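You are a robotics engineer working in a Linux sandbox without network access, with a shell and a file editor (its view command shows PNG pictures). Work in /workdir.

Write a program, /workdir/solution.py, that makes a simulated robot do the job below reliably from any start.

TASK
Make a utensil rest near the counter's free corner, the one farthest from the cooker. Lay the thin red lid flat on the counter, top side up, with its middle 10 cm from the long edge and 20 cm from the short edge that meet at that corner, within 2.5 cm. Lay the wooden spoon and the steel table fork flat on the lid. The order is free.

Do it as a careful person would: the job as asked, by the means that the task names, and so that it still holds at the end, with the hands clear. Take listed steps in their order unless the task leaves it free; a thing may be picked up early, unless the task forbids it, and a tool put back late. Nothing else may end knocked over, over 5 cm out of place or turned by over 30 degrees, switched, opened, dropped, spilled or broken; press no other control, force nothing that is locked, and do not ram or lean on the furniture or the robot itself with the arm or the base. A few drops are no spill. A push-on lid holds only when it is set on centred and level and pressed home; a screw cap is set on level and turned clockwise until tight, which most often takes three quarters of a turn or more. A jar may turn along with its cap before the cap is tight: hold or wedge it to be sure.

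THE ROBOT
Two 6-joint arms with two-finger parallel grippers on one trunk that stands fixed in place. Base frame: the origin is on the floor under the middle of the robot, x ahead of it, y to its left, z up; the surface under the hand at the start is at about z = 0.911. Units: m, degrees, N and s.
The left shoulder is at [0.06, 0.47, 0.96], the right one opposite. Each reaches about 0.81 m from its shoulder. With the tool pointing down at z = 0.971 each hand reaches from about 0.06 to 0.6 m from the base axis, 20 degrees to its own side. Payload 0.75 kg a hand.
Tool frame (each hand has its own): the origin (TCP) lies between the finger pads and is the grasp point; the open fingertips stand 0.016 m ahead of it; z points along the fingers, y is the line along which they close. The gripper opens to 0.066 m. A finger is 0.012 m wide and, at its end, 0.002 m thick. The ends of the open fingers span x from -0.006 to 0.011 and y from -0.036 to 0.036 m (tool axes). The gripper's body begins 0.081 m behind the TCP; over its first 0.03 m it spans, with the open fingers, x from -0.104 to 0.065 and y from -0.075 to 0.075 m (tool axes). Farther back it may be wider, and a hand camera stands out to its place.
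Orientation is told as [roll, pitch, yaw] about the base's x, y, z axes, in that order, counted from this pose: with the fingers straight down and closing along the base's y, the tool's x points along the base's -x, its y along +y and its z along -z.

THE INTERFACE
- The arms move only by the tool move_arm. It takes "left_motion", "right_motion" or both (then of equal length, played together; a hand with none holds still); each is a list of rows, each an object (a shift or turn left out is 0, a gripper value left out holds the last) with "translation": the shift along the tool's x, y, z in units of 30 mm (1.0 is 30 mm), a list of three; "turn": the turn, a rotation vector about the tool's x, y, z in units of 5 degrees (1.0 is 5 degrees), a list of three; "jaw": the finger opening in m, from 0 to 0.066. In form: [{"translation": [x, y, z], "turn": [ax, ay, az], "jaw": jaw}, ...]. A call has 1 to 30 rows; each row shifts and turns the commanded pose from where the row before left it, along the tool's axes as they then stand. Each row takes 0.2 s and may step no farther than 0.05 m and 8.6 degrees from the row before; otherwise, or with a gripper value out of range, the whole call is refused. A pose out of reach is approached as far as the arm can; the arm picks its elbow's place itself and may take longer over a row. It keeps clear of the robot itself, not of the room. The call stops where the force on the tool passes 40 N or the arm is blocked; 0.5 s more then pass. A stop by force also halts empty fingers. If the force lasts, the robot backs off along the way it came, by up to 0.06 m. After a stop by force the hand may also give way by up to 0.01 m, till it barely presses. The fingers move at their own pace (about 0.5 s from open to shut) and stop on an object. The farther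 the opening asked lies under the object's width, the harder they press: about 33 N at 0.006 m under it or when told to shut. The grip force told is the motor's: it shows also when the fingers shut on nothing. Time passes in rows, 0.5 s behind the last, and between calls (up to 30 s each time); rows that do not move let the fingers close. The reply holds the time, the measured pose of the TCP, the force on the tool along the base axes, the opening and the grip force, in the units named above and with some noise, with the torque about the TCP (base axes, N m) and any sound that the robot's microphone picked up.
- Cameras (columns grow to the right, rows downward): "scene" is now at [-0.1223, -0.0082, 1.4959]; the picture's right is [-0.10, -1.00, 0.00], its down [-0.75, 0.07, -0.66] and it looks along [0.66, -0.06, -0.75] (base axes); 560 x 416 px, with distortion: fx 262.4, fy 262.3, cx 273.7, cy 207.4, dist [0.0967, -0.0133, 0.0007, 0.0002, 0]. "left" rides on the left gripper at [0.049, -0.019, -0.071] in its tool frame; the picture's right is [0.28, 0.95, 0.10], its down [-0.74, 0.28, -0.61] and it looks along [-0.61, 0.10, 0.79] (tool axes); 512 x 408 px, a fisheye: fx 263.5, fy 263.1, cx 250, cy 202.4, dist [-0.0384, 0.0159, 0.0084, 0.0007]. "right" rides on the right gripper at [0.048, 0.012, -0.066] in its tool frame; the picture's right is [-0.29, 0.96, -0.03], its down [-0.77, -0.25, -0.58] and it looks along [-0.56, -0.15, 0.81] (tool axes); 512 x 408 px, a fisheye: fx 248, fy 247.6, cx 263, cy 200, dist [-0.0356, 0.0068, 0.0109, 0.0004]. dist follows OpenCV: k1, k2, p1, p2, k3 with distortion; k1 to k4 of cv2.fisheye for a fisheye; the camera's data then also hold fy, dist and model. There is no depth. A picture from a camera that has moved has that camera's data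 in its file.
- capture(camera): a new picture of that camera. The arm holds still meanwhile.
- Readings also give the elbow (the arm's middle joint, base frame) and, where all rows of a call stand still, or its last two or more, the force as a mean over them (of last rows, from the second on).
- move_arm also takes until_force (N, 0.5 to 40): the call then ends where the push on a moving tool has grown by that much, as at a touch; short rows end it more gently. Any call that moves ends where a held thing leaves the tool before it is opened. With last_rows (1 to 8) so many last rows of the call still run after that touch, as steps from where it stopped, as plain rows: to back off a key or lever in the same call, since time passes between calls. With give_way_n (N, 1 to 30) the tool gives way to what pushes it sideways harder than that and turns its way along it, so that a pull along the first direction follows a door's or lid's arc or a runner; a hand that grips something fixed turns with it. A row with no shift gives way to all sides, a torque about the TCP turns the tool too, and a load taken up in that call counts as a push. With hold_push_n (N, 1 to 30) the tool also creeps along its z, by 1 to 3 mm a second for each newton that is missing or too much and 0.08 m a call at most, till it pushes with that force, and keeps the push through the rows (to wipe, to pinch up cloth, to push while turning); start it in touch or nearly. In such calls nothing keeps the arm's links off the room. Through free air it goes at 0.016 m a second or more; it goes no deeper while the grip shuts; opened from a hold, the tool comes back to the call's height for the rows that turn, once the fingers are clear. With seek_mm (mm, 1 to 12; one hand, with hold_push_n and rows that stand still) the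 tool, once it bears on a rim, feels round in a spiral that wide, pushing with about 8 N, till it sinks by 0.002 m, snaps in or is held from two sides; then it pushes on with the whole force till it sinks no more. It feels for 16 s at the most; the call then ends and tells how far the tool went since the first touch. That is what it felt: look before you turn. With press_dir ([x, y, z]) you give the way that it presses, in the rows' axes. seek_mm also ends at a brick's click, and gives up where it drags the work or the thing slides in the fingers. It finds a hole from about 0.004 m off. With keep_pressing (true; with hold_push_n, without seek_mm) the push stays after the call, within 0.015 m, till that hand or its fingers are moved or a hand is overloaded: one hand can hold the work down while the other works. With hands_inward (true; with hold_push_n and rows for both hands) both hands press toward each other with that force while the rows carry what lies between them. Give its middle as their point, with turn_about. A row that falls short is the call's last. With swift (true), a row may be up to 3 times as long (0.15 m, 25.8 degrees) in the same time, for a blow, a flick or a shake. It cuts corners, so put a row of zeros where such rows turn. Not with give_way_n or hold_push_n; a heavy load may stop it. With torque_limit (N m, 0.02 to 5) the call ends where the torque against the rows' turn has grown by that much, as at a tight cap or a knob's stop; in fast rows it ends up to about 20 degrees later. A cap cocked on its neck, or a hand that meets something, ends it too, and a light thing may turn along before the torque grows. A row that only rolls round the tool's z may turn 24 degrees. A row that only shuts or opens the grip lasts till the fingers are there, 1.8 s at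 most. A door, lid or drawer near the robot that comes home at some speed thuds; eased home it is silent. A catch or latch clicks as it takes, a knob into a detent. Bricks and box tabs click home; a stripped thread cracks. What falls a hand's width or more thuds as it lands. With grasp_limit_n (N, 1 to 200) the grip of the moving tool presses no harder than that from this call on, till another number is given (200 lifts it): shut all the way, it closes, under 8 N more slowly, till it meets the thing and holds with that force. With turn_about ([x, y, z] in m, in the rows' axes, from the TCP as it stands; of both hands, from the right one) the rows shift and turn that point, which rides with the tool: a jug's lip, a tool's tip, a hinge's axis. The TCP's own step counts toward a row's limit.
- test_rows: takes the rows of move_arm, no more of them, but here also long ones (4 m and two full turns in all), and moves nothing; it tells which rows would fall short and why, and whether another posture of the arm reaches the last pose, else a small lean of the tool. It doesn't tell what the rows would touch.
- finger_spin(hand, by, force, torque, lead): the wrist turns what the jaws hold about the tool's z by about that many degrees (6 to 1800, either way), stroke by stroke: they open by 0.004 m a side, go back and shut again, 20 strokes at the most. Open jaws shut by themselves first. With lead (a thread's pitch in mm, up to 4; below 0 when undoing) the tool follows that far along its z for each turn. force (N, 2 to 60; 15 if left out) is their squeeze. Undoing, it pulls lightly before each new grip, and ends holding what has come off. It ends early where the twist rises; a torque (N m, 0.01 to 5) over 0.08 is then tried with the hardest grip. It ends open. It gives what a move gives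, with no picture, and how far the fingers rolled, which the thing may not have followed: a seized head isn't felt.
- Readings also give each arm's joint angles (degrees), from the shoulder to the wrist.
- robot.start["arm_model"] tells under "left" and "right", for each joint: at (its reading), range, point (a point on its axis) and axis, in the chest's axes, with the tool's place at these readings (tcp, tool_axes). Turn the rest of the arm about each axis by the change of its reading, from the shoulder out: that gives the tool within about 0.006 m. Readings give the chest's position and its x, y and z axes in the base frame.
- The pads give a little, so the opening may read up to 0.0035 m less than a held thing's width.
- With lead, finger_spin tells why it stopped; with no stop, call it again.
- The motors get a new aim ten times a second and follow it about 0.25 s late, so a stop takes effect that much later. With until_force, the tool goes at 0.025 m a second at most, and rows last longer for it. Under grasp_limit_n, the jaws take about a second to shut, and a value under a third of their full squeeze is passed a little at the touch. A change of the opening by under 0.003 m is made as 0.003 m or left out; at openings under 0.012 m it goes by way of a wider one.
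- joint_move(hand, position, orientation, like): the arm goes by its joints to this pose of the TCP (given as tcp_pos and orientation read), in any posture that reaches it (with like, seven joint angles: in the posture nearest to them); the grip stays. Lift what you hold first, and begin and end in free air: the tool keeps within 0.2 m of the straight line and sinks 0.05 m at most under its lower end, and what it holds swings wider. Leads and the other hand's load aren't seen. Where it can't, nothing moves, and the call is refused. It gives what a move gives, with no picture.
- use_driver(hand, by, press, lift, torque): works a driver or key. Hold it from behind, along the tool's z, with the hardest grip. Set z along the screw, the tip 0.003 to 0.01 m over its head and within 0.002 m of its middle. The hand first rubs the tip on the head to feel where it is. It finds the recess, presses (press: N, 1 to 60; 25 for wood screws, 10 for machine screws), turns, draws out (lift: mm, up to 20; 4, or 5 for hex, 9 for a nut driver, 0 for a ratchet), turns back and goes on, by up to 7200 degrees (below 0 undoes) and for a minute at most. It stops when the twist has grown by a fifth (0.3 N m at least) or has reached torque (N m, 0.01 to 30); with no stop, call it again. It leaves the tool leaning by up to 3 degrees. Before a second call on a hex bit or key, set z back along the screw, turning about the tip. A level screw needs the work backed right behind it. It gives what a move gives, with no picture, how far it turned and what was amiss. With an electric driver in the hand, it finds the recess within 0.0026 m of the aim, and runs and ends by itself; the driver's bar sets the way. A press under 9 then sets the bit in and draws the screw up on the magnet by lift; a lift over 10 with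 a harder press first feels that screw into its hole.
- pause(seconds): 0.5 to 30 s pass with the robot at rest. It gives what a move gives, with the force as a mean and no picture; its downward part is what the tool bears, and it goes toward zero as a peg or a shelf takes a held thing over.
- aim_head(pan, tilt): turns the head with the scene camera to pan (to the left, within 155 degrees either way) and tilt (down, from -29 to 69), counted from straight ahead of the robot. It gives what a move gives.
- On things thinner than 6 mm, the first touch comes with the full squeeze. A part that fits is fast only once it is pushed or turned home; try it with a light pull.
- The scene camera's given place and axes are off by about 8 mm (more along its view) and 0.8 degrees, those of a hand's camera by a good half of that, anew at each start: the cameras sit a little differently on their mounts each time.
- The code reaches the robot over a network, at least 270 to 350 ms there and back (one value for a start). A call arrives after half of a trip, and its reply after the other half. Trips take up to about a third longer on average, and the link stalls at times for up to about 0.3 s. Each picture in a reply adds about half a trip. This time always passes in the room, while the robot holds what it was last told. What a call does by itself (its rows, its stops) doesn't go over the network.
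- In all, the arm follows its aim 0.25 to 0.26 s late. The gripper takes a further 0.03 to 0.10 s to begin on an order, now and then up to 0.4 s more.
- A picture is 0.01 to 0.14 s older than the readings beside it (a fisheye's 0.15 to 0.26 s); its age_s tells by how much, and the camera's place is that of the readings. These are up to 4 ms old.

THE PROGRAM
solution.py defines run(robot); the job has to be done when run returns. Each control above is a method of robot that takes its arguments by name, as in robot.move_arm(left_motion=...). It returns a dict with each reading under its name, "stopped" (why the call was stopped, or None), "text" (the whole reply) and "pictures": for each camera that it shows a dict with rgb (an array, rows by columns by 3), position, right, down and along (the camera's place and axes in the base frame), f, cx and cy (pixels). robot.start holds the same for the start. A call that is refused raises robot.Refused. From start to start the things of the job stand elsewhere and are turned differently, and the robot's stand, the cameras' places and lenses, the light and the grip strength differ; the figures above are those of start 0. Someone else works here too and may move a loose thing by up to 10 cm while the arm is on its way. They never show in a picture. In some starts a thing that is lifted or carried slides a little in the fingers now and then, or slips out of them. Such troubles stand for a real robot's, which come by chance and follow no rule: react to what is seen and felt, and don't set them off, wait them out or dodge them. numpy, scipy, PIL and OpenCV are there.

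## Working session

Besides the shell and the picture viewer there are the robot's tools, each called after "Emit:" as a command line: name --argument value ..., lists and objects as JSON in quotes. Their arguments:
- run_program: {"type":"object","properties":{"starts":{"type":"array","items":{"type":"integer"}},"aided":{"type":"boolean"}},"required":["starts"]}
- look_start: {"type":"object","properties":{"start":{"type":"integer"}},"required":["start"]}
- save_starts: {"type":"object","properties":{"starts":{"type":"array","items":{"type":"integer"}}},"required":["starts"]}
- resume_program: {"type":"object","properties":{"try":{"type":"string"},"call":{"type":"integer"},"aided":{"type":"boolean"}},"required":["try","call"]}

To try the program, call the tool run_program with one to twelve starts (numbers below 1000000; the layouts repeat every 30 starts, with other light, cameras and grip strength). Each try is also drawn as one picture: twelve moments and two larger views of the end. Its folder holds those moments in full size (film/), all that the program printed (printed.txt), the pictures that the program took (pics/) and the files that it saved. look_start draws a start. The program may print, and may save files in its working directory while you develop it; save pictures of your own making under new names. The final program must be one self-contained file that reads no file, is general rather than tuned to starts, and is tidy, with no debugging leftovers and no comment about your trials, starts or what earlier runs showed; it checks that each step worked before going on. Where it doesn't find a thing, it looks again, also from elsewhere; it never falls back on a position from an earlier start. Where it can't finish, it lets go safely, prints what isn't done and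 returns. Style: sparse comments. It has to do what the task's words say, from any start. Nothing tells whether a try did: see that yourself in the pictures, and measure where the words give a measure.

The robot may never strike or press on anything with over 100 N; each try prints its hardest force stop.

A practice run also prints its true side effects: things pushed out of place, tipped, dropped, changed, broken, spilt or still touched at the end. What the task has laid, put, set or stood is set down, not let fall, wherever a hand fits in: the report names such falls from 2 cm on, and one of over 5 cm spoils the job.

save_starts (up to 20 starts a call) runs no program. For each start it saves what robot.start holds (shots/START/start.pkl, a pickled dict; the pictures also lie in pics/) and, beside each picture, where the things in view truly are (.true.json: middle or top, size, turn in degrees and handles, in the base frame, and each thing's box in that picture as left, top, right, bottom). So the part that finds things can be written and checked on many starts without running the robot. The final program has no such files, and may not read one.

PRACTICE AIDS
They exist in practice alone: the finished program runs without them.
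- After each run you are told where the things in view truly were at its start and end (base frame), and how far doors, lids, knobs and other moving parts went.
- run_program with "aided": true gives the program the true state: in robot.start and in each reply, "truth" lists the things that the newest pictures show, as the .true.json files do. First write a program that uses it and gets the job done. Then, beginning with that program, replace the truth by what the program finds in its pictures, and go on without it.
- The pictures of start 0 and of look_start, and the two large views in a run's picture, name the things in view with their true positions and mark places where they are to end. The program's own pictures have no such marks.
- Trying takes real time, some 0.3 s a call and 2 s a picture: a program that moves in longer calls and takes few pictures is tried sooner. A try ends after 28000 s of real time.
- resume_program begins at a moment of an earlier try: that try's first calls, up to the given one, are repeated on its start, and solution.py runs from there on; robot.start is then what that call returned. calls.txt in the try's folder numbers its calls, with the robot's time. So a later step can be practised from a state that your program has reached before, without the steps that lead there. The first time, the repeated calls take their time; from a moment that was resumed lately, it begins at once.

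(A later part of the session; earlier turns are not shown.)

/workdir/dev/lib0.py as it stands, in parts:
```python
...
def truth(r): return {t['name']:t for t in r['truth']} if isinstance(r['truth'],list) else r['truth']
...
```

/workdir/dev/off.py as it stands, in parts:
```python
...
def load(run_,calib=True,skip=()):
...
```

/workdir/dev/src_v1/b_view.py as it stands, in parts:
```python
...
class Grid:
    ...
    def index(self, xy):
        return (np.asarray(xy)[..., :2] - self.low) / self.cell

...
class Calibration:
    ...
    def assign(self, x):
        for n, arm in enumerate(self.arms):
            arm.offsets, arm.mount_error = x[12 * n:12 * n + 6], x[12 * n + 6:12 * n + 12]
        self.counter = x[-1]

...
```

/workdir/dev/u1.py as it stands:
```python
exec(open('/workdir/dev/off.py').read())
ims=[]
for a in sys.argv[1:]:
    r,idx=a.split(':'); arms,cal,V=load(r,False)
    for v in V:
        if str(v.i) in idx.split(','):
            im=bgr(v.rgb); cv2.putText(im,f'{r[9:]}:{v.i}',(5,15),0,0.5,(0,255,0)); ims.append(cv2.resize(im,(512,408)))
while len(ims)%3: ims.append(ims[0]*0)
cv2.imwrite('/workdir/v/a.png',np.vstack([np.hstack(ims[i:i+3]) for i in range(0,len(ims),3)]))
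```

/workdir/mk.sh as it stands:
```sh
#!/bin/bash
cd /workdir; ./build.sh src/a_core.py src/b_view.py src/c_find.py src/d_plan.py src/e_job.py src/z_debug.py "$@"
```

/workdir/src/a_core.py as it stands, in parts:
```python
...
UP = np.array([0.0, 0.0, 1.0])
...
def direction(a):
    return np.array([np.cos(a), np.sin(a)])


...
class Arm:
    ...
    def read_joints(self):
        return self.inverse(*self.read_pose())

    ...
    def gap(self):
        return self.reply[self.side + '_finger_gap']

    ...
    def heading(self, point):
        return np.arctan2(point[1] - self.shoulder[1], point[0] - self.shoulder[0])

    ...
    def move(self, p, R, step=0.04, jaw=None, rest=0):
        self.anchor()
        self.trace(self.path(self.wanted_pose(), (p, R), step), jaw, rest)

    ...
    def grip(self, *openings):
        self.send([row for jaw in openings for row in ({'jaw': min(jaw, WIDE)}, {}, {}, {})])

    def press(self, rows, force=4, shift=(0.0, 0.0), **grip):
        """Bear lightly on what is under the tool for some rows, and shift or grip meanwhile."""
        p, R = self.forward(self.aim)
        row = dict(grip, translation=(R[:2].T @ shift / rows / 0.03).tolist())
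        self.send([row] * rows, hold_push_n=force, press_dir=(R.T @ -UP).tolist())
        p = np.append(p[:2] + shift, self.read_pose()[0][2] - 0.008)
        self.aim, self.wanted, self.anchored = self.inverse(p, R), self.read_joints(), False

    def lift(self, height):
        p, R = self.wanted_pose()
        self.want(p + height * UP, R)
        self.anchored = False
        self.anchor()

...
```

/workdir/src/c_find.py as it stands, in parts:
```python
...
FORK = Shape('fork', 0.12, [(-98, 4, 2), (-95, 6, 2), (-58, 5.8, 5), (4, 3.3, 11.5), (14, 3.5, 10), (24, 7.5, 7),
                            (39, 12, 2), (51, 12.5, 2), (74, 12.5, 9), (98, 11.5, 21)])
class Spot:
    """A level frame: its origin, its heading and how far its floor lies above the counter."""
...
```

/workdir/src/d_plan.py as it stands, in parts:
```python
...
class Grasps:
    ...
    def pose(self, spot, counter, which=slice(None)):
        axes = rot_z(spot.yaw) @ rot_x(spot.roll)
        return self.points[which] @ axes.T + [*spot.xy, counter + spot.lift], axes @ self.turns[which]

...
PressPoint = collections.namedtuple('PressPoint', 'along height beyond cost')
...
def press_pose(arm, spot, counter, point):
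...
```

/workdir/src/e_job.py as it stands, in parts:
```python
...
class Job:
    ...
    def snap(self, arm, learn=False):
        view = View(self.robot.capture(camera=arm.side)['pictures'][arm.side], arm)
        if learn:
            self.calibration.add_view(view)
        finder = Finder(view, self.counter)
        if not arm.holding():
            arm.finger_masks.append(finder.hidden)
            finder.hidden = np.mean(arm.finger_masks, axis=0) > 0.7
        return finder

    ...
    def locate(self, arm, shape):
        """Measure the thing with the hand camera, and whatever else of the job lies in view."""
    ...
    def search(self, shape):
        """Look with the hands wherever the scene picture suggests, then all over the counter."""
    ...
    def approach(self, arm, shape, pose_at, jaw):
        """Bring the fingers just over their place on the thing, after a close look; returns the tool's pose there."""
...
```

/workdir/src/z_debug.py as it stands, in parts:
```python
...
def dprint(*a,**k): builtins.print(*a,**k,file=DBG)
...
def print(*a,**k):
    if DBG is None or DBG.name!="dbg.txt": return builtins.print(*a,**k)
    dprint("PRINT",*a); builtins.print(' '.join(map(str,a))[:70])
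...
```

View /workdir/v/a.png

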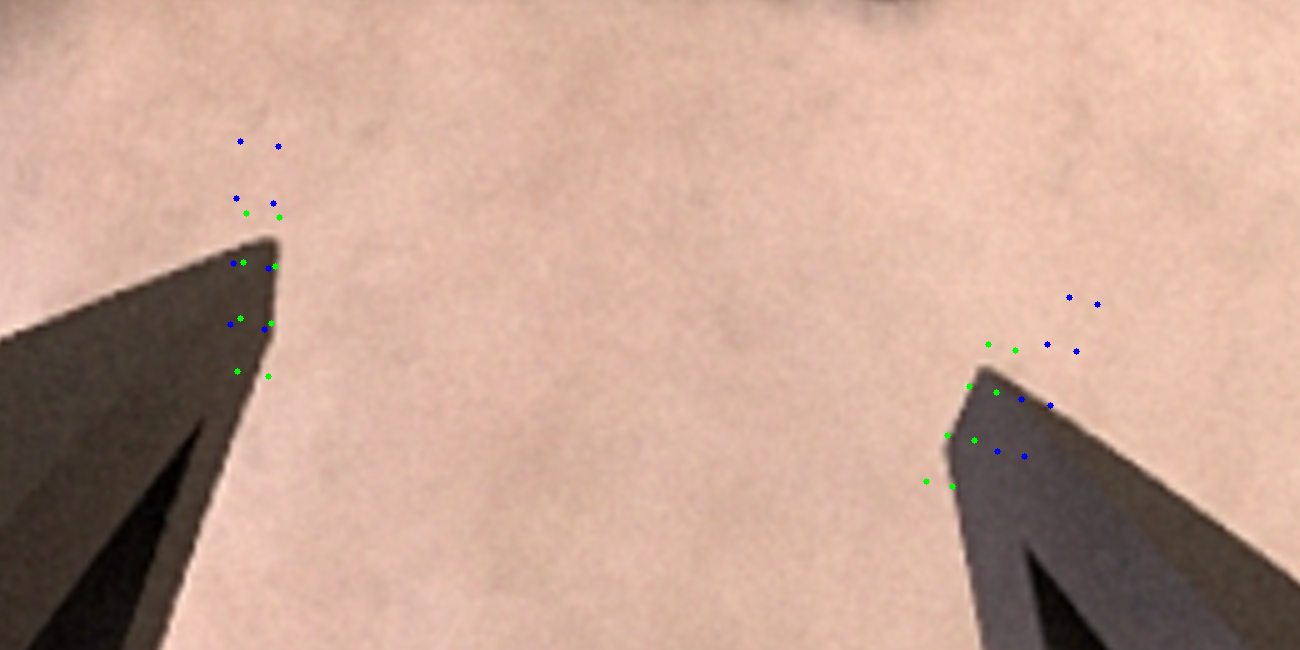

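```bash
cd /workdir && sed -n 68,80p runs/041_start1029/calls.txt | cut -c1-150; ls dev; python3 - <<'E'
import pickle,numpy as np
L=pickle.load(open('/workdir/runs/041_start1029/log.pkl','rb'))
print(np.round(L[82][1]['cal'],5).tolist())
m=L[0][2]['arm_model']['left']; print(m['range']); p=np.array(m['point']); print(np.linalg.norm(p[3]-p[1]),np.linalg.norm(p[5]-p[3]),np.linalg.norm(np.array(m['tcp'])-p[5]))
for i in (77,78,79): print(L[i][2]['text'][:900]); print()
E
```

```text
68 182.4 s move_arm
69 184.9 s move_arm
70 188.7 s move_arm
71 189.9 s joint_move
72 195.5 s move_arm
73 195.8 s capture
74 202.1 s move_arm
75 202.4 s capture
76 204.4 s move_arm
77 206.0 s move_arm
78 208.5 s move_arm
79 210.0 s move_arm
80 211.1 s joint_move
a10.py
a11.py
a12.py
a13.py
a14.py
a15.py
a16.py
a20.py
a_core_old.py
an1.py
b1.py
b2.py
b3.py
b5.py
b6.py
b7.py
b8.py
ba.py
ba2.py
ba_009_start0.pkl
ba_009_start11.pkl
ba_009_start8.pkl
c_find_fringe.py
c_find_new.py
c_find_old.py
cache.pkl
camlib.py
corners.pkl
e1.py
e10.py
e11.py
e12.py
e13.py
e2.py
e3.py
e30.py
e31.py
e32.py
e33.py
e4.py
e5.py
e6.py
e7.py
e8.py
e9.py
e_job_old.py
ed.py
ev.py
f1.py
f2.py
f3.py
f4.py
f5.py
finds.pkl
fitm.py
forks.pkl
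forkset.py
fp1.pkl
fp2.pkl
fr.npy
fr.pkl
fr.py
g1.py
g2.py
g3.py
g4.py
g5.py
g6.py
g7.py
lag.pkl
lib0.py
lib1.py
meas.py
mk.py
mkcorner.py
mkfinds.py
mkset.py
off.py
poses.pkl
r2.py
reach.py
rest.pkl
sc1.pkl
sc2.pkl
set
src_v1
t1.py
t10.py
t2.py
t20.py
t21.py
t22.py
t23.py
t3.py
t4.py
t5.py
t6.py
t7.py
t8.py
t9.py
t_cal.py
tr.py
truths.pkl
u1.py
u10.py
u11.py
u2.py
u3.py
u4.py
u5.py
u6.py
u7.py
u8.py
u9.py
v1.py
v2.py
v3.py
v4.py
v5.py
v6.py
w1.py
w2.py
[-0.0, 0.00155, -0.00544, -0.03454, 0.005, -0.00413, 0.01055, 0.00078, -0.00871, -0.00133, 0.00297, -0.0006, -0.0, 0.00283, -0.01363, 0.00891, 0.02068, 0.04251, 0.00711, -0.00084, -0.00556, -0.00219, 0.00141, 0.00206, 0.91158]
[[-175.0, 175.0], [-104.0, 70.0], [0.0, 0.0], [2.0, 178.0], [-175.0, 175.0], [-105.0, 126.0], [-175.0, 175.0]]
0.3058969924664183 0.2999613641787888 0.19972165631197836
clock: 206.0
left_tcp_pos: [0.7222, 0.1675, 0.9329]
left_orientation: [3.9, -53.9, -28.3]
left_force: [6.4, -2.0, 6.4]
left_torque: [0.04, 0.34, -0.01]
left_finger_gap: 0.0042
left_gripper_force: 0.1
left_joint angles: [24.8, 51.1, 0.0, 48.8, -2.4, 26.1, 0.1]
left_elbow: [0.306, 0.3559, 1.1021]
right_tcp_pos: [0.0464, -0.8497, 1.139]
right_orientation: [-0.6, -0.3, -89.3]
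right_force: [-0.6, -6.8, -1.4]
right_torque: [-0.41, 0.09, 0.03]
right_finger_gap: 0.066
right_gripper_force: 0.1
right_joint angles: [-91.7, 6.3, 0.0, 66.9, -0.6, 106.6, -2.7]
right_elbow: [0.0571, -0.5621, 1.2518]
left joints allow a turn about the tool's z of: [170.0, -170.0]
chest position: [-0.0001, 0.0002, 0.96]
chest axes: [[1.0, 0.0, 0.0], [0.0, 1.0, 0.0], [0.0, 0.0, 1.0]]
head pan, tilt: [2.6, 46.0]

clock: 208.5
left_tcp_pos: [0.7229, 0.1673, 0.9311]
left_orientation: [3.9, -54.7, -28.3]
left_force: [-2.7, 2.4, 7.4]
left_mean force: [2.75, -0.63, 7.13]
left_torque: [0.06, 0.33, -0.03]
left_finger_gap: 0.0042
left_gripper_force: 0.1
left_joint angles: [24.8, 51.2, 0.0, 49.5, -2.5, 24.7, 0.2]
left_elbow: [0.306, 0.3559, 1.1021]
right_tcp_pos: [0.0464, -0.8497, 1.139]
right_orientation: [-0.6, -0.3, -89.3]
right_force: [0.4, -6.7, -1.3]
right_mean force: [0.31, -6.75, -1.48]
right_torque: [-0.39, 0.07, -0.02]
right_finger_gap: 0.066
right_gripper_force: 0.0
right_joint angles: [-91.7, 6.3, 0.0, 66.9, -0.6, 106.6, -2.7]
right_elbow: [0.0571, -0.5621, 1.2518]
left joints allow a turn about the tool's z of: [170.0, -170.0]
chest position: [-0.0002, 0.0002, 0.96]
chest axes: [[1.0, 0.0, 0.0001], [0.0, 1.0, 0.0], [-0.0001, 0.0, 1.0]]
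head pan, tilt: [2.6, 46.0]

clock: 210.0
left_tcp_pos: [0.6995, 0.178, 0.9282]
left_orientation: [3.5, -55.2, -27.9]
left_force: [27.9, -12.3, 7.5]
left_torque: [-0.1, 0.01, 0.06]
left_finger_gap: 0.0042
left_gripper_force: 0.4
left_joint angles: [24.8, 44.5, 0.0, 63.0, -3.4, 17.3, 1.5]
left_elbow: [0.2888, 0.364, 1.1322]
right_tcp_pos: [0.0463, -0.8498, 1.1392]
right_orientation: [-0.6, -0.3, -89.3]
right_force: [0.2, -7.1, -2.1]
right_torque: [-0.36, 0.1, 0.0]
right_finger_gap: 0.066
right_gripper_force: 0.1
right_joint angles: [-91.8, 6.3, 0.0, 66.9, -0.6, 106.6, -2.7]
right_elbow: [0.0571, -0.5621, 1.2518]
left joints allow a turn about the tool's z of: [170.0, -170.0]
chest position: [-0.0001, 0.0001, 0.96]
chest axes: [[1.0, 0.0, 0.0], [0.0, 1.0, 0.0001], [0.0, -0.0001, 1.0]]
head pan, tilt: [2.6, 46.0]
```

```bash
cd /workdir && grep -l "def main" dev/*.py; cat dev/t23.py | head -60
```

```text
dev/e1.py
dev/e10.py
dev/e11.py
dev/e12.py
dev/e13.py
dev/e2.py
dev/e3.py
dev/e30.py
dev/e31.py
dev/e32.py
dev/e33.py
dev/e4.py
dev/e5.py
dev/e6.py
dev/e7.py
dev/e8.py
dev/e9.py
import sys,re
for run_ in sys.argv[1:]:
    print('\n'+run_)
    for l in open(f'/workdir/runs/{run_}/dbg.txt'):
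        if l.startswith('EXP'): print('\n'+l[4:].strip(),end=' '); z=None
        if l.startswith('ST tool'): print(re.sub(' +',' ',l[8:].strip()),end=' ')
        elif l.startswith('ST'):
            a,s,lid,t=re.match(r'ST (.*?) (\[.*?\]) (\[.*?\]) (\d+)',l).groups(); v=eval(s)+eval(lid)[:2]; z=z or v
            d=[round(1000*(x-y)) for x,y in zip(v,z)]; z=v
            print('|',a,''.join(f'{n}{x:+d}' for n,x in zip(('x','y','z','Lx','Ly'),d) if x),'LT'+t if t!='0' else '',end=' ')
        if 'ROLL' in l: print('| meas',l.split()[2],end=' ')
        if 'TROUBLE in advance' in l: print('TROUBLE',l[21:50].strip(),end=' ')
```

```bash
cd /workdir && cat dev/e33.py | head -50; ls runs | grep -v start | head
```

```text
def main(robot):
    job=Job(robot); job.attempt(job.search,LID); job.attempt(job.search,FORK)
    for shape in THINGS:
        for _ in range(6):
            if shape not in job.done and not job.spots[SPOON].askew: job.attempt(job.advance,shape)
    def st(tag):
        s,l=robot.truth['wooden spoon'],robot.truth['lid']
        dprint('ST',tag,s['tilt'],s['centre'],l['centre'],l['tilt'])
    arm=job.corner.arm; mv_=arm.move
    def move(*a,**k): mv_(*a,**k); st('')
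    arm.move=move
    for h in (7,7,4,4,1,1,10,10,5,5):
        s=job.spots[SPOON]; s.askew=1 if s.askew>-0.14 else -1
        dprint('EXP h',h,'side',s.askew,'fork',robot.truth['fork']['centre'],robot.truth['fork']['tilt'])
        job.attempt(job.rock,arm,h/1000); job.attempt(job.inspect,arm)
```

```bash
cd /workdir && cat > dev/mkres.py <<'E'
"""mkres.py RUN CALL : prints code that rebuilds a Job at that call."""
import pickle,sys,numpy as np,re
run,call=sys.argv[1],int(sys.argv[2])
L=pickle.load(open(f'/workdir/runs/{run}/log.pkl','rb'))
st={k:v for k,v in L[0][2].items() if k not in('pictures','text','truth')}
st['pictures']={c:{k:(np.array(v).tolist()) for k,v in p.items() if k in('position','right','down','along')} for c,p in L[0][2]['pictures'].items()}
cal=[l[1]['cal'] for l in L[:call+12] if l[0]=='capture'][-1]
txt=open(f'/workdir/runs/{run}/dbg.txt').read(); txt=txt[:txt.index(f'[{call}]')]
c=[float(x) for x in re.findall(r'corner \((.*?),(.*?),(.*?)°',txt)[-1]]
print(f'''
def rebuild(robot):
    robot.start={st!r}
    job=Job(robot); job.calibration.assign(np.array({cal.tolist()!r})); r=robot.pause(seconds=0.5)
    for a in job.arms:
        a.reply=r; a.aim=a.wanted=a.read_joints(); a.parked=abs(a.wanted[0])>1.5
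    job.calibration.support=lambda a:9; job.calibration.add_view=job.calibration.add_touch=lambda v:None
    job.corner=job.rough_corner=Spot({c[:2]},np.radians({c[2]}))
    return job
''')
E
python3 dev/mkres.py 041_start1029 73 > dev/res.py
cat > dev/e40.py <<'E'
def main(robot):
    job=rebuild(robot); arm=job.arms[0]; job.spots[FORK]=Spot([0.796,0.2],0.5)
    def st(tag):
        t=robot.truth['fork']; dprint('ST',tag,t['centre'],t['yaw'],t['tilt'],np.round(arm.pose()[0],4),arm.reply['left_joint angles'])
    for force,beyond in ((3,0.005),(8,0.005)):
        job.locate(arm,FORK); st('start')
        point=PressPoint(-0.082,0.003,beyond,0)
        p,R=job.approach(arm,FORK,lambda spot:press_pose(arm,spot,job.counter,point),0.004)
        arm.move(p+0.004*UP,R,0.015); arm.press(8,force); robot.capture(camera='left'); st('pressed')
        for k in range(3):
            arm.press(1,force,-0.008*direction(arm.heading(p))); robot.capture(camera='left'); st('pulled')
        arm.lift(0.03)
E
./mk.sh dev/res.py dev/e40.py
```

```text
1601 solution.py
```

Emit:
resume_program --try "041_start1029" --call 73 --aided true

```text
start 1029: the program ran to its end; ended at 236 s after 22 calls; force stops 0; side effects: none; picture: runs/042_start1029/film.png
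truly, at the start (base frame, m): lid middle [0.434, -0.25, 0.93], turned -69.0 degrees; laminate counter top [0.718, -0.359, 0.911], turned -90.0 degrees; wooden spoon middle [0.564, -0.016, 0.919], turned -92.0 degrees; fork middle [0.726, 0.194, 0.923], turned 28.0 degrees
truly, at the end (base frame, m): lid middle [0.433, 0.241, 0.93], turned -92.0 degrees; laminate counter top [0.718, -0.359, 0.911], turned -90.0 degrees; wooden spoon middle [0.564, -0.016, 0.919], turned -92.0 degrees; fork middle [0.786, 0.224, 0.92], turned 37.0 degrees; serving bowl middle [0.989, 0.289, 0.96], turned -98.0 degrees
truly, parts that move: pepper mill head turns from 0 (shut) to 360 (open) degrees: 0 at the start, 0 to 0 on the way, 0 at the end
CRASH Trouble('the fork is not where it was')
```

```bash
cd /workdir && sed -E 's/ +/ /g' runs/042_start1029/dbg.txt | cut -c1-170 | head -40; python3 dev/u1.py 042_start1029:$(seq -s, 7 22)
```

```text
[1] == locate left fork
[2] anchor t=198 left [0.621 0.2976 1.0379] err [-0.8 0.7 -1. ] [0.2 0.3 0.1] F [-11.3, 3.5, -7.3] gap 0.066 slack 29
[3] trace t=200 left [0.6619 0.2284 1.0192] err [-1.5 1.4 -0.2] [-0. 0.1 0.1] F [-20.6, 7.9, -2.8] gap 0.066 slack 17
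 [4] find fork half 0.14 (0.795,0.200,29° l0.0 s0.67) seen 1.00 size 0.95 next [0.17, 0.12] err [-7. -7.] -0° tilt 0 z [0.911, 0.934]
ST start [0.797, 0.209, 0.923] 29.0 0 [0.6619 0.2284 1.0192] [22.4, 29.3, 0.0, 69.1, -5.3, 31.6, 144.1]
[5] trace t=207 left [0.7209 0.1659 0.9668] err [-0.8 1.4 -1. ] [0.1 0.3 0.2] F [-29.2, 13.2, -2.9] gap 0.066 slack 0
 [6] track fork half 0.02 (0.797,0.202,28° l0.0 s0.48) seen 1.00 size 0.95 next [] err [-4. -6.] -1° tilt 0 z [0.911, 0.934]
[7] trace t=209 left [0.723 0.1654 0.9486] err [-1. -1.3 0.7] [ 0.1 -0.1 -0.4] F [6.9, -4.5, 6.9] gap 0.0042 slack 2
[8] trace t=210 left [0.7232 0.1662 0.9321] err [-0.8 -0.4 0.3] [ 0.1 -0.1 -0.2] F [2.8, -2.1, 5.9] gap 0.0042 slack 4
[9] press t=213 left [0.7243 0.1657 0.9307] err [ 0.4 -0.9 -1.1] [-0.2 -0.8 -0.3] F [1.1, -0.5, 7.5] gap 0.0042 slack 4
ST pressed [0.797, 0.209, 0.923] 29.0 0 [0.7243 0.1657 0.9307] [24.6, 51.6, 0.0, 48.6, -1.7, 25.0, -0.8]
[11] press t=215 left [0.7198 0.1688 0.9301] err [-4.6 3. -0.6] [-0.3 -0.4 0.2] F [24.6, -11.4, 9.4] gap 0.0042 slack 7
ST pulled [0.797, 0.209, 0.923] 29.0 1 [0.7198 0.1688 0.9301] [24.5, 49.8, 0.0, 52.4, -1.9, 22.4, -0.5]
[13] press t=216 left [0.7138 0.1735 0.9275] err [-6. 4.8 -2.6] [0.2 0.1 0.1] F [24.2, -10.6, 8.8] gap 0.0042 slack 6
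ST pulled [0.786, 0.224, 0.92] 37.0 98 [0.7138 0.1735 0.9275] [24.4, 48.1, 0.0, 56.2, -2.0, 20.5, -0.4]
[15] press t=218 left [0.7075 0.1767 0.9276] err [-6.3 3.1 0. ] [-0.2 -0.2 0.1] F [29.5, -12.9, 6.2] gap 0.0042 slack 3
ST pulled [0.786, 0.224, 0.92] 37.0 98 [0.7075 0.1767 0.9276] [24.4, 46.2, 0.0, 59.9, -2.3, 18.4, 0.0]
[17] anchor t=219 left [0.7068 0.177 0.9545] err [-0.7 0.3 -3.1] [ 0.5 0.4 -0.1] F [-2.4, 0.1, -7.8] gap 0.0042 slack 8
[17] == locate left fork
[18] trace t=225 left [0.6629 0.2284 1.0178] err [-1. 0. -1.6] [0. 0.4 0.1] F [17.9, -7.2, -1.3] gap 0.066 slack 17
 [19] find fork half 0.14 (0.790,0.214,40° l0.0 s0.17) seen 1.00 size 0.93 next [0.08, 0.07] err [ -3. -11.] 3° tilt 98 z [0.902, 0.937]
[21] trace t=236 left [0.6518 0.2463 1.0716] err [ 0.1 0.5 -2.3] [0.2 0.4 0.3] F [-1.6, 0.8, -8.3] gap 0.066 slack 14
 [22] find fork half 0.14 (0.784,0.211,41° l0.0 s0.13) seen 1.00 size 0.92 next [0.09, 0.09] err [ -9. -10.] 4° tilt 98 z [0.902, 0.937]
 TROUBLE in locate the fork is not where it was
Traceback (most recent call last):
 File "solution.py", line 1577, in run
 try: globals().get('main',real_run)(spy); print('calls',len(LOG),'t',round(spy.t))
 ~~~~~~~~~~~~~~~~~~~~~~~~~~~~~~^^^^^
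 File "solution.py", line 1595, in main
 job.locate(arm,FORK); st('start')
 ~~~~~~~~~~^^^^^^^^^^
 File "solution.py", line 1527, in <lambda>
 old=getattr(cls,name); setattr(cls,name,lambda s,*a,**k: f(old,s,*a,**k))
 ~^^^^^^^^^^^^^^
 File "solution.py", line 1547, in _
 try: return old(s,*a,**k)
 ~~~^^^^^^^^^^
 File "solution.py", line 1146, in locate
 raise Trouble(f'the {shape.name} is not where it was')
<run_path>.Trouble: the fork is not where it wasTraceback (most recent call last):
  File "/workdir/dev/u1.py", line 4, in <module>
    r,idx=a.split(':'); arms,cal,V=load(r,False)
                                   ~~~~^^^^^^^^^
  File "<string>", line 8, in load
  File "/workdir/src/a_core.py", line 76, in __init__
    picture = robot.start['pictures'][side]
              ~~~~~~~~~~~~~~~~~~~~~~~^^^^^^
KeyError: 'right'
```

View /workdir/v/a.png

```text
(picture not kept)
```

```bash
cd /workdir && cat > dev/w3.py <<'E'
import pickle,sys,cv2,numpy as np
L=pickle.load(open(f'/workdir/runs/{sys.argv[1]}/log.pkl','rb')); ims=[]
for i,(n,k,r) in enumerate(L):
    if n=='capture' and (len(sys.argv)<3 or str(i) in sys.argv[2].split(',')):
        im=cv2.resize(r['pictures'][k['camera']]['rgb'][...,::-1].copy(),(512,408)); cv2.putText(im,str(i),(5,15),0,0.5,(0,255,0)); ims.append(im)
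while len(ims)%3: ims.append(ims[0]*0)
cv2.imwrite('/workdir/v/a.png',np.vstack([np.hstack(ims[i:i+3]) for i in range(0,len(ims),3)]))
E
python3 dev/w3.py 042_start1029 10,12,14,16,19,22; grep -hE "(find|track) fork.*tilt ([2-9][0-9]|1[0-9][0-9])" -l runs/*/dbg.txt; grep -l "tilt" runs/*/dbg.txt | wc -l
```

```text
runs/015_start68/dbg.txt
runs/022_start74/dbg.txt
runs/022_start79/dbg.txt
runs/042_start1029/dbg.txt
97
```

View /workdir/v/a.png

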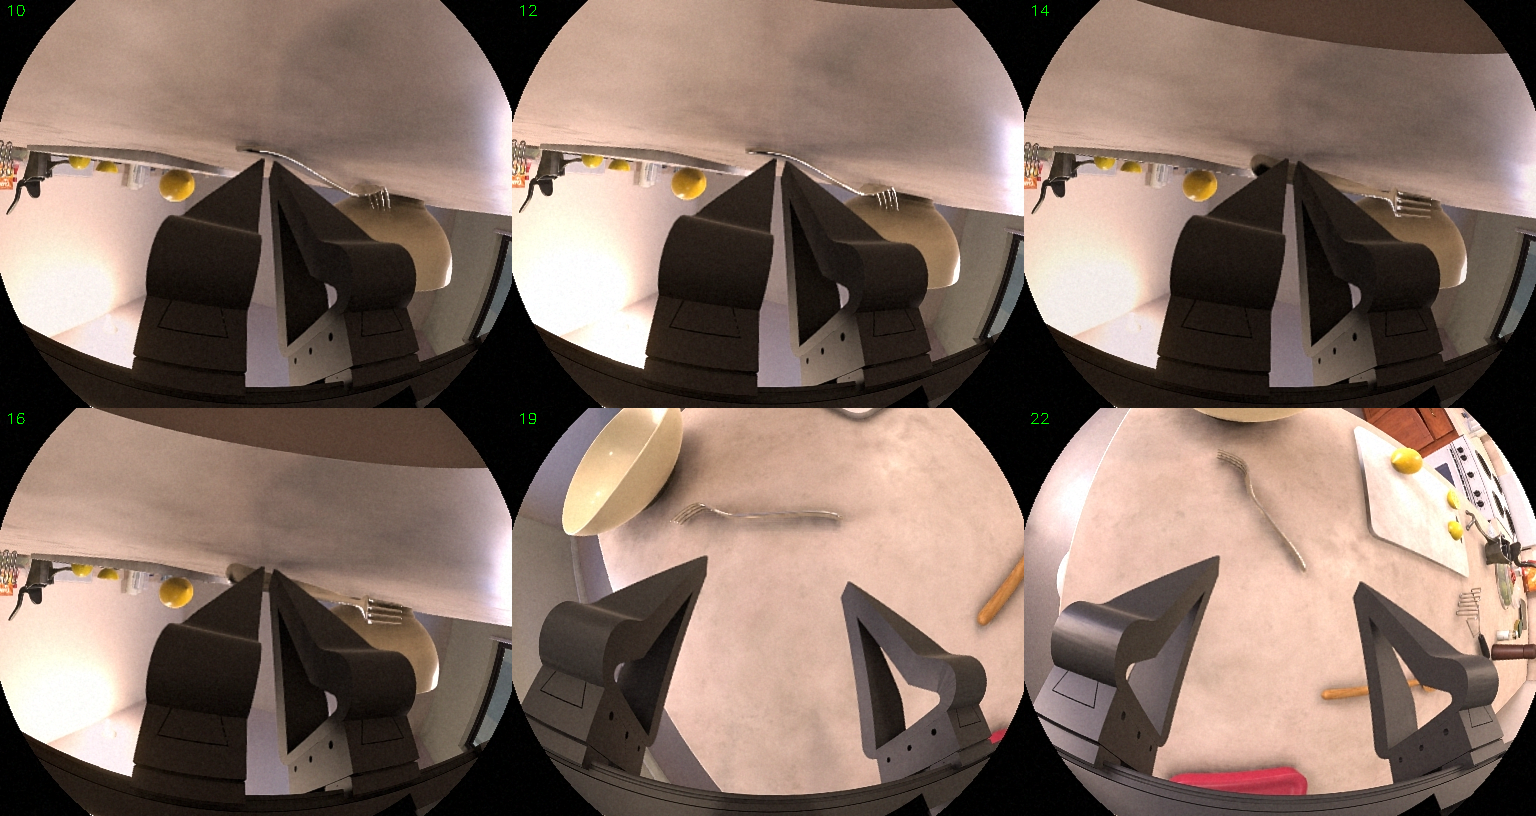

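```bash
cd /workdir && cat > dev/e40.py <<'E'
def main(robot):
    job=rebuild(robot); arm=job.arms[0]; job.spots[FORK]=Spot([0.796,0.2],0.5)
    def st(tag):
        robot.capture(camera='left'); t=robot.truth['fork']; dprint('ST',tag,t['centre'],t['yaw'],t['tilt'],np.round(arm.pose()[0],4),arm.gap())
    for kind in PLAN:
        job.locate(arm,FORK); st('start '+kind)
        point=PressPoint(-0.078,0.0,0.016 if kind=='hook' else 0.003,0)
        p,R=job.approach(arm,FORK,lambda spot:press_pose(arm,spot,job.counter,point),0.004 if kind=='hook' else 0.045)
        arm.move(p+0.004*UP,R,0.015); arm.press(8,3); st('pressed')
        if kind=='pinch': arm.grip(0.0); st('pinched')
        arm.press(3,3,-0.03*direction(arm.heading(p))); st('pulled')
        if kind=='pinch': arm.grip(0.03)
        arm.lift(0.03); st('lifted')
PLAN=['hook','hook','hook','pinch']
E
./mk.sh dev/res.py dev/e40.py
```

```text
1603 solution.py
```

Emit:
resume_program --try "041_start1029" --call 73 --aided true

```text
start 1029: the program ran to its end; ended at 293 s after 59 calls; force stops 0; side effects: none; picture: runs/043_start1029/film.png
truly, at the start (base frame, m): lid middle [0.434, -0.25, 0.93], turned -69.0 degrees; laminate counter top [0.718, -0.359, 0.911], turned -90.0 degrees; wooden spoon middle [0.564, -0.016, 0.919], turned -92.0 degrees; fork middle [0.726, 0.194, 0.923], turned 28.0 degrees
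truly, at the end (base frame, m): lid middle [0.433, 0.241, 0.93], turned -92.0 degrees; laminate counter top [0.718, -0.359, 0.911], turned -90.0 degrees; wooden spoon middle [0.552, -0.016, 0.919], turned -82.0 degrees; fork middle [0.614, 0.139, 0.923], turned -127.0 degrees; serving bowl middle [0.989, 0.289, 0.96], turned -98.0 degrees; lemon middle [0.981, -0.053, 0.951], turned -61.0 degrees
calls 60 t 292
```

```bash
cd /workdir && grep -E "^ST|track fork|STOP" $(ls -d runs/*_start1029 | tail -1)/dbg.txt | sed -E 's/ +/ /g'; sed -i "s/^PLAN=.*/PLAN=['pinch','pinch','pinch']/" dev/e40.py; ./mk.sh dev/res.py dev/e40.py
```

```text
ST start hook [0.797, 0.209, 0.923] 29.0 0 [0.6624 0.2264 1.0207] 0.066
 [7] track fork half 0.02 (0.797,0.201,28° l0.0 s0.45) seen 1.00 size 0.96 next [] err [-4. -7.] -1° tilt 0 z [0.911, 0.934]
ST pressed [0.797, 0.209, 0.923] 28.0 3 [0.7332 0.1643 0.9286] 0.004
ST pulled [0.773, 0.221, 0.923] 29.0 3 [0.7094 0.1762 0.9285] 0.0042
ST lifted [0.771, 0.222, 0.923] 28.0 0 [0.7086 0.1764 0.9554] 0.0042
ST start hook [0.771, 0.222, 0.923] 28.0 0 [0.6637 0.2282 1.017 ] 0.066
 [20] track fork half 0.02 (0.769,0.214,27° l0.0 s0.55) seen 1.00 size 0.95 next [] err [-5. -6.] -1° tilt 0 z [0.911, 0.934]
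ST pressed [0.772, 0.222, 0.923] 28.0 3 [0.7147 0.1768 0.9291] 0.0048
ST pulled [0.748, 0.233, 0.923] 28.0 3 [0.6905 0.1878 0.9289] 0.005
ST lifted [0.746, 0.234, 0.923] 28.0 0 [0.6897 0.188 0.9562] 0.005
ST start hook [0.746, 0.234, 0.923] 28.0 0 [0.6564 0.2333 1.04 ] 0.066
 [35] track fork half 0.02 (0.744,0.226,27° l0.0 s0.58) seen 1.00 size 0.92 next [] err [-5. -6.] -1° tilt 0 z [0.911, 0.934]
ST pressed [0.747, 0.234, 0.923] 28.0 3 [0.6894 0.1894 0.9288] 0.004
ST pulled [0.724, 0.245, 0.923] 28.0 3 [0.6659 0.2005 0.9285] 0.004
ST lifted [0.721, 0.246, 0.923] 27.0 0 [0.6648 0.201 0.9561] 0.004
ST start pinch [0.721, 0.246, 0.923] 27.0 0 [0.631 0.2452 1.04 ] 0.0656
 [48] track fork half 0.02 (0.717,0.237,27° l0.0 s0.42) seen 0.74 size 0.92 next [] err [-8. -6.] 0° tilt 0 z [0.911, 0.934]
ST pressed [0.721, 0.246, 0.923] 27.0 0 [0.6517 0.2045 0.9291] 0.0444
ST pinched [0.614, 0.139, 0.923] -126.0 3 [0.6517 0.2024 0.9295] 0.0
ST pulled [0.614, 0.139, 0.923] -127.0 0 [0.6302 0.2121 0.9291] 0.0
ST lifted [0.614, 0.139, 0.923] -127.0 0 [0.6292 0.213 0.9573] 0.03
1603 solution.py
```

Emit:
resume_program --try "041_start1029" --call 73 --aided true

```text
start 1029: the program ran to its end; ended at 278 s after 50 calls; force stops 0; side effects: none; picture: runs/044_start1029/film.png
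truly, at the start (base frame, m): lid middle [0.434, -0.25, 0.93], turned -69.0 degrees; laminate counter top [0.718, -0.359, 0.911], turned -90.0 degrees; wooden spoon middle [0.564, -0.016, 0.919], turned -92.0 degrees; fork middle [0.726, 0.194, 0.923], turned 28.0 degrees
truly, at the end (base frame, m): lid middle [0.433, 0.241, 0.93], turned -92.0 degrees; laminate counter top [0.718, -0.359, 0.911], turned -90.0 degrees; wooden spoon middle [0.564, -0.016, 0.919], turned -92.0 degrees; fork middle [0.741, 0.153, 0.923], turned -28.0 degrees; serving bowl middle [0.989, 0.289, 0.96], turned -98.0 degrees; lemon middle [0.974, -0.064, 0.951], turned -58.0 degrees; plastic board middle [0.92, -0.142, 0.917], turned -91.0 degrees
calls 51 t 278
```

```bash
cd /workdir && grep -E "^ST|track fork|STOP" $(ls -d runs/*_start1029 | tail -1)/dbg.txt | sed -E 's/ +/ /g'
```

```text
ST start pinch [0.797, 0.209, 0.923] 29.0 0 [0.6615 0.2276 1.0192] 0.066
 [7] track fork half 0.02 (0.796,0.201,28° l0.0 s0.43) seen 1.00 size 0.95 next [] err [-5. -6.] -1° tilt 0 z [0.911, 0.934]
ST pressed [0.797, 0.209, 0.923] 29.0 0 [0.7255 0.1688 0.9273] 0.045
ST pinched [0.779, 0.114, 0.925] -53.0 4 [0.7261 0.1695 0.9303] 0.0
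ST pulled [0.769, 0.123, 0.923] -58.0 0 [0.702 0.1802 0.9275] 0.0
ST lifted [0.772, 0.125, 0.923] -63.0 0 [0.7023 0.1833 0.9541] 0.03
ST start pinch [0.772, 0.125, 0.923] -63.0 0 [0.6629 0.2276 1.0171] 0.066
 [23] track fork half 0.02 (0.778,0.102,-63° l0.0 s0.44) seen 1.00 size 0.92 next [] err [23. -4.] -0° tilt 0 z [0.911, 0.934]
ST pressed [0.772, 0.125, 0.923] -63.0 0 [0.7357 0.1709 0.9275] 0.045
ST pinched [0.786, 0.129, 0.923] -40.0 3 [0.7344 0.168 0.9279] 0.0
ST pulled [0.762, 0.14, 0.923] -40.0 8 [0.7107 0.1787 0.9276] 0.0
ST lifted [0.756, 0.127, 0.923] -39.0 0 [0.7101 0.1794 0.9547] 0.03
ST start pinch [0.756, 0.127, 0.923] -39.0 0 [0.664 0.1472 1.0305] 0.066
 [39] track fork half 0.02 (0.748,0.120,-40° l0.0 s0.54) seen 1.00 size 0.90 next [] err [ -2. -10.] -1° tilt 0 z [0.911, 0.934]
ST pressed [0.756, 0.127, 0.923] -39.0 0 [0.6914 0.168 0.928 ] 0.0448
ST pinched [0.764, 0.139, 0.923] -29.0 2 [0.6913 0.168 0.9283] 0.01
ST pulled [0.741, 0.153, 0.923] -27.0 2 [0.6689 0.1813 0.9282] 0.01
ST lifted [0.741, 0.153, 0.923] -28.0 0 [0.6678 0.1811 0.9559] 0.0298
```

```bash
cd /workdir && cat > dev/w4.py <<'E'
import re,glob,sys,numpy as np
num=r'(-?\d+\.?\d*(?:e-?\d+)?)'
R={}
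for f in sorted(glob.glob('/workdir/runs/*/dbg.txt')):
    run=f.split('/')[-2]
    if int(run[:3])<30: continue
    L=open(f).read().split('\n')
    for i,l in enumerate(L):
        m=re.search(r'== (drag|pick) (\w+) (\w+)',l)
        if not m: continue
        sh=m[3]
        def spot(l):
            m=re.search(r'\('+num+','+num+','+num+'° l'+num+' s'+num,l); return np.array([float(x) for x in m.groups()])
        prev=[x for x in L[:i] if f'find {sh}' in x][-2:]
        prev=max([x for x in prev if x.split()[0]==prev[-1].split()[0]],key=lambda x:spot(x)[4])
        hov=[x for x in L[i:i+5] if f'track {sh}' in x]
        if not hov: continue
        s0,h=spot(prev),spot(hov[0]); d=h[:2]-s0[:2]; y=np.radians(s0[2])
        plan=[x for x in L[:i] if f' {sh}:' in x][-1]; g=re.search(r'\[([^\]]*)\] ->',plan)[1]
        R.setdefault((sh,m[1]),[]).append((round((d[0]*np.cos(y)+d[1]*np.sin(y))*1000),round((-d[0]*np.sin(y)+d[1]*np.cos(y))*1000),h[4],run,g))
for k,v in R.items():
    a=np.array([x[:3] for x in v]); print(k,len(v),'along',np.percentile(a[:,0],[5,25,50,75,95]),'across',np.percentile(a[:,1],[5,50,95]))
    print('   ',[(x[0],x[1],float(x[2]),x[3][:3]+':'+x[3][9:],x[4]) for x in v if max(abs(x[0]),abs(x[1]))>7 and x[2]>0.27])
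E
python3 dev/w4.py
```

```text
('lid', 'pick') 93 along [-2. -1.  0.  1.  2.] across [-2.  0.  2.]
    []
('fork', 'pick') 69 along [-6.8 -1.   1.   3.  10.6] across [-7.8  0.  11.2]
    [(11, 0, 0.77, '030:126', '-45 42°'), (-32, -16, 0.52, '031:1006', '-32 18°'), (-1, 10, 0.72, '032:1012', '-19 6°'), (8, 1, 0.6, '032:1015', '-45 42°'), (25, 29, 0.3, '032:1016', '-20 0°'), (-8, 1, 0.48, '032:1018', '-5 36°'), (2, -9, 0.55, '032:1019', '-20 0°'), (10, 5, 0.78, '039:203', '-22 12°'), (-41, 13, 0.35, '039:264', '-24 30°'), (-2, -11, 0.68, '039:283', '-9 6°'), (8, 0, 0.82, '039:289', '-32 12°'), (8, 0, 0.76, '040:215', '-25 42°'), (10, -4, 0.65, '040:316', '-12 18°'), (-5, -31, 0.33, '041:1026', '-45 42°'), (3, 10, 0.66, '041:1027', '-22 12°'), (-13, 4, 0.7, '041:1031', '-5 36°')]
('spoon', 'pick') 95 along [-4.3 -1.   0.   1.   4. ] across [-1.3  0.   2. ]
    [(-11, 1, 0.55, '040:295', '-15 36°'), (40, 16, 0.39, '041:1024', '45 42°')]
('fork', 'drag') 39 along [-2.3  1.   2.   7.  20.2] across [-3.7  0.   6.6]
    [(8, 1, 0.47, '032:1017', '47'), (8, 2, 0.39, '041:1021', '47'), (32, -17, 0.28, '041:1029', '-82'), (20, -3, 0.4, '041:1029', '-94'), (11, -1, 0.44, '041:1029', '-82'), (19, -2, 0.43, '041:1029', '-82'), (18, -2, 0.43, '041:1029', '-82')]
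('spoon', 'drag') 10 along [-2.55 -1.   -0.5   1.5   4.2 ] across [-2. -1.  0.]
    []
```

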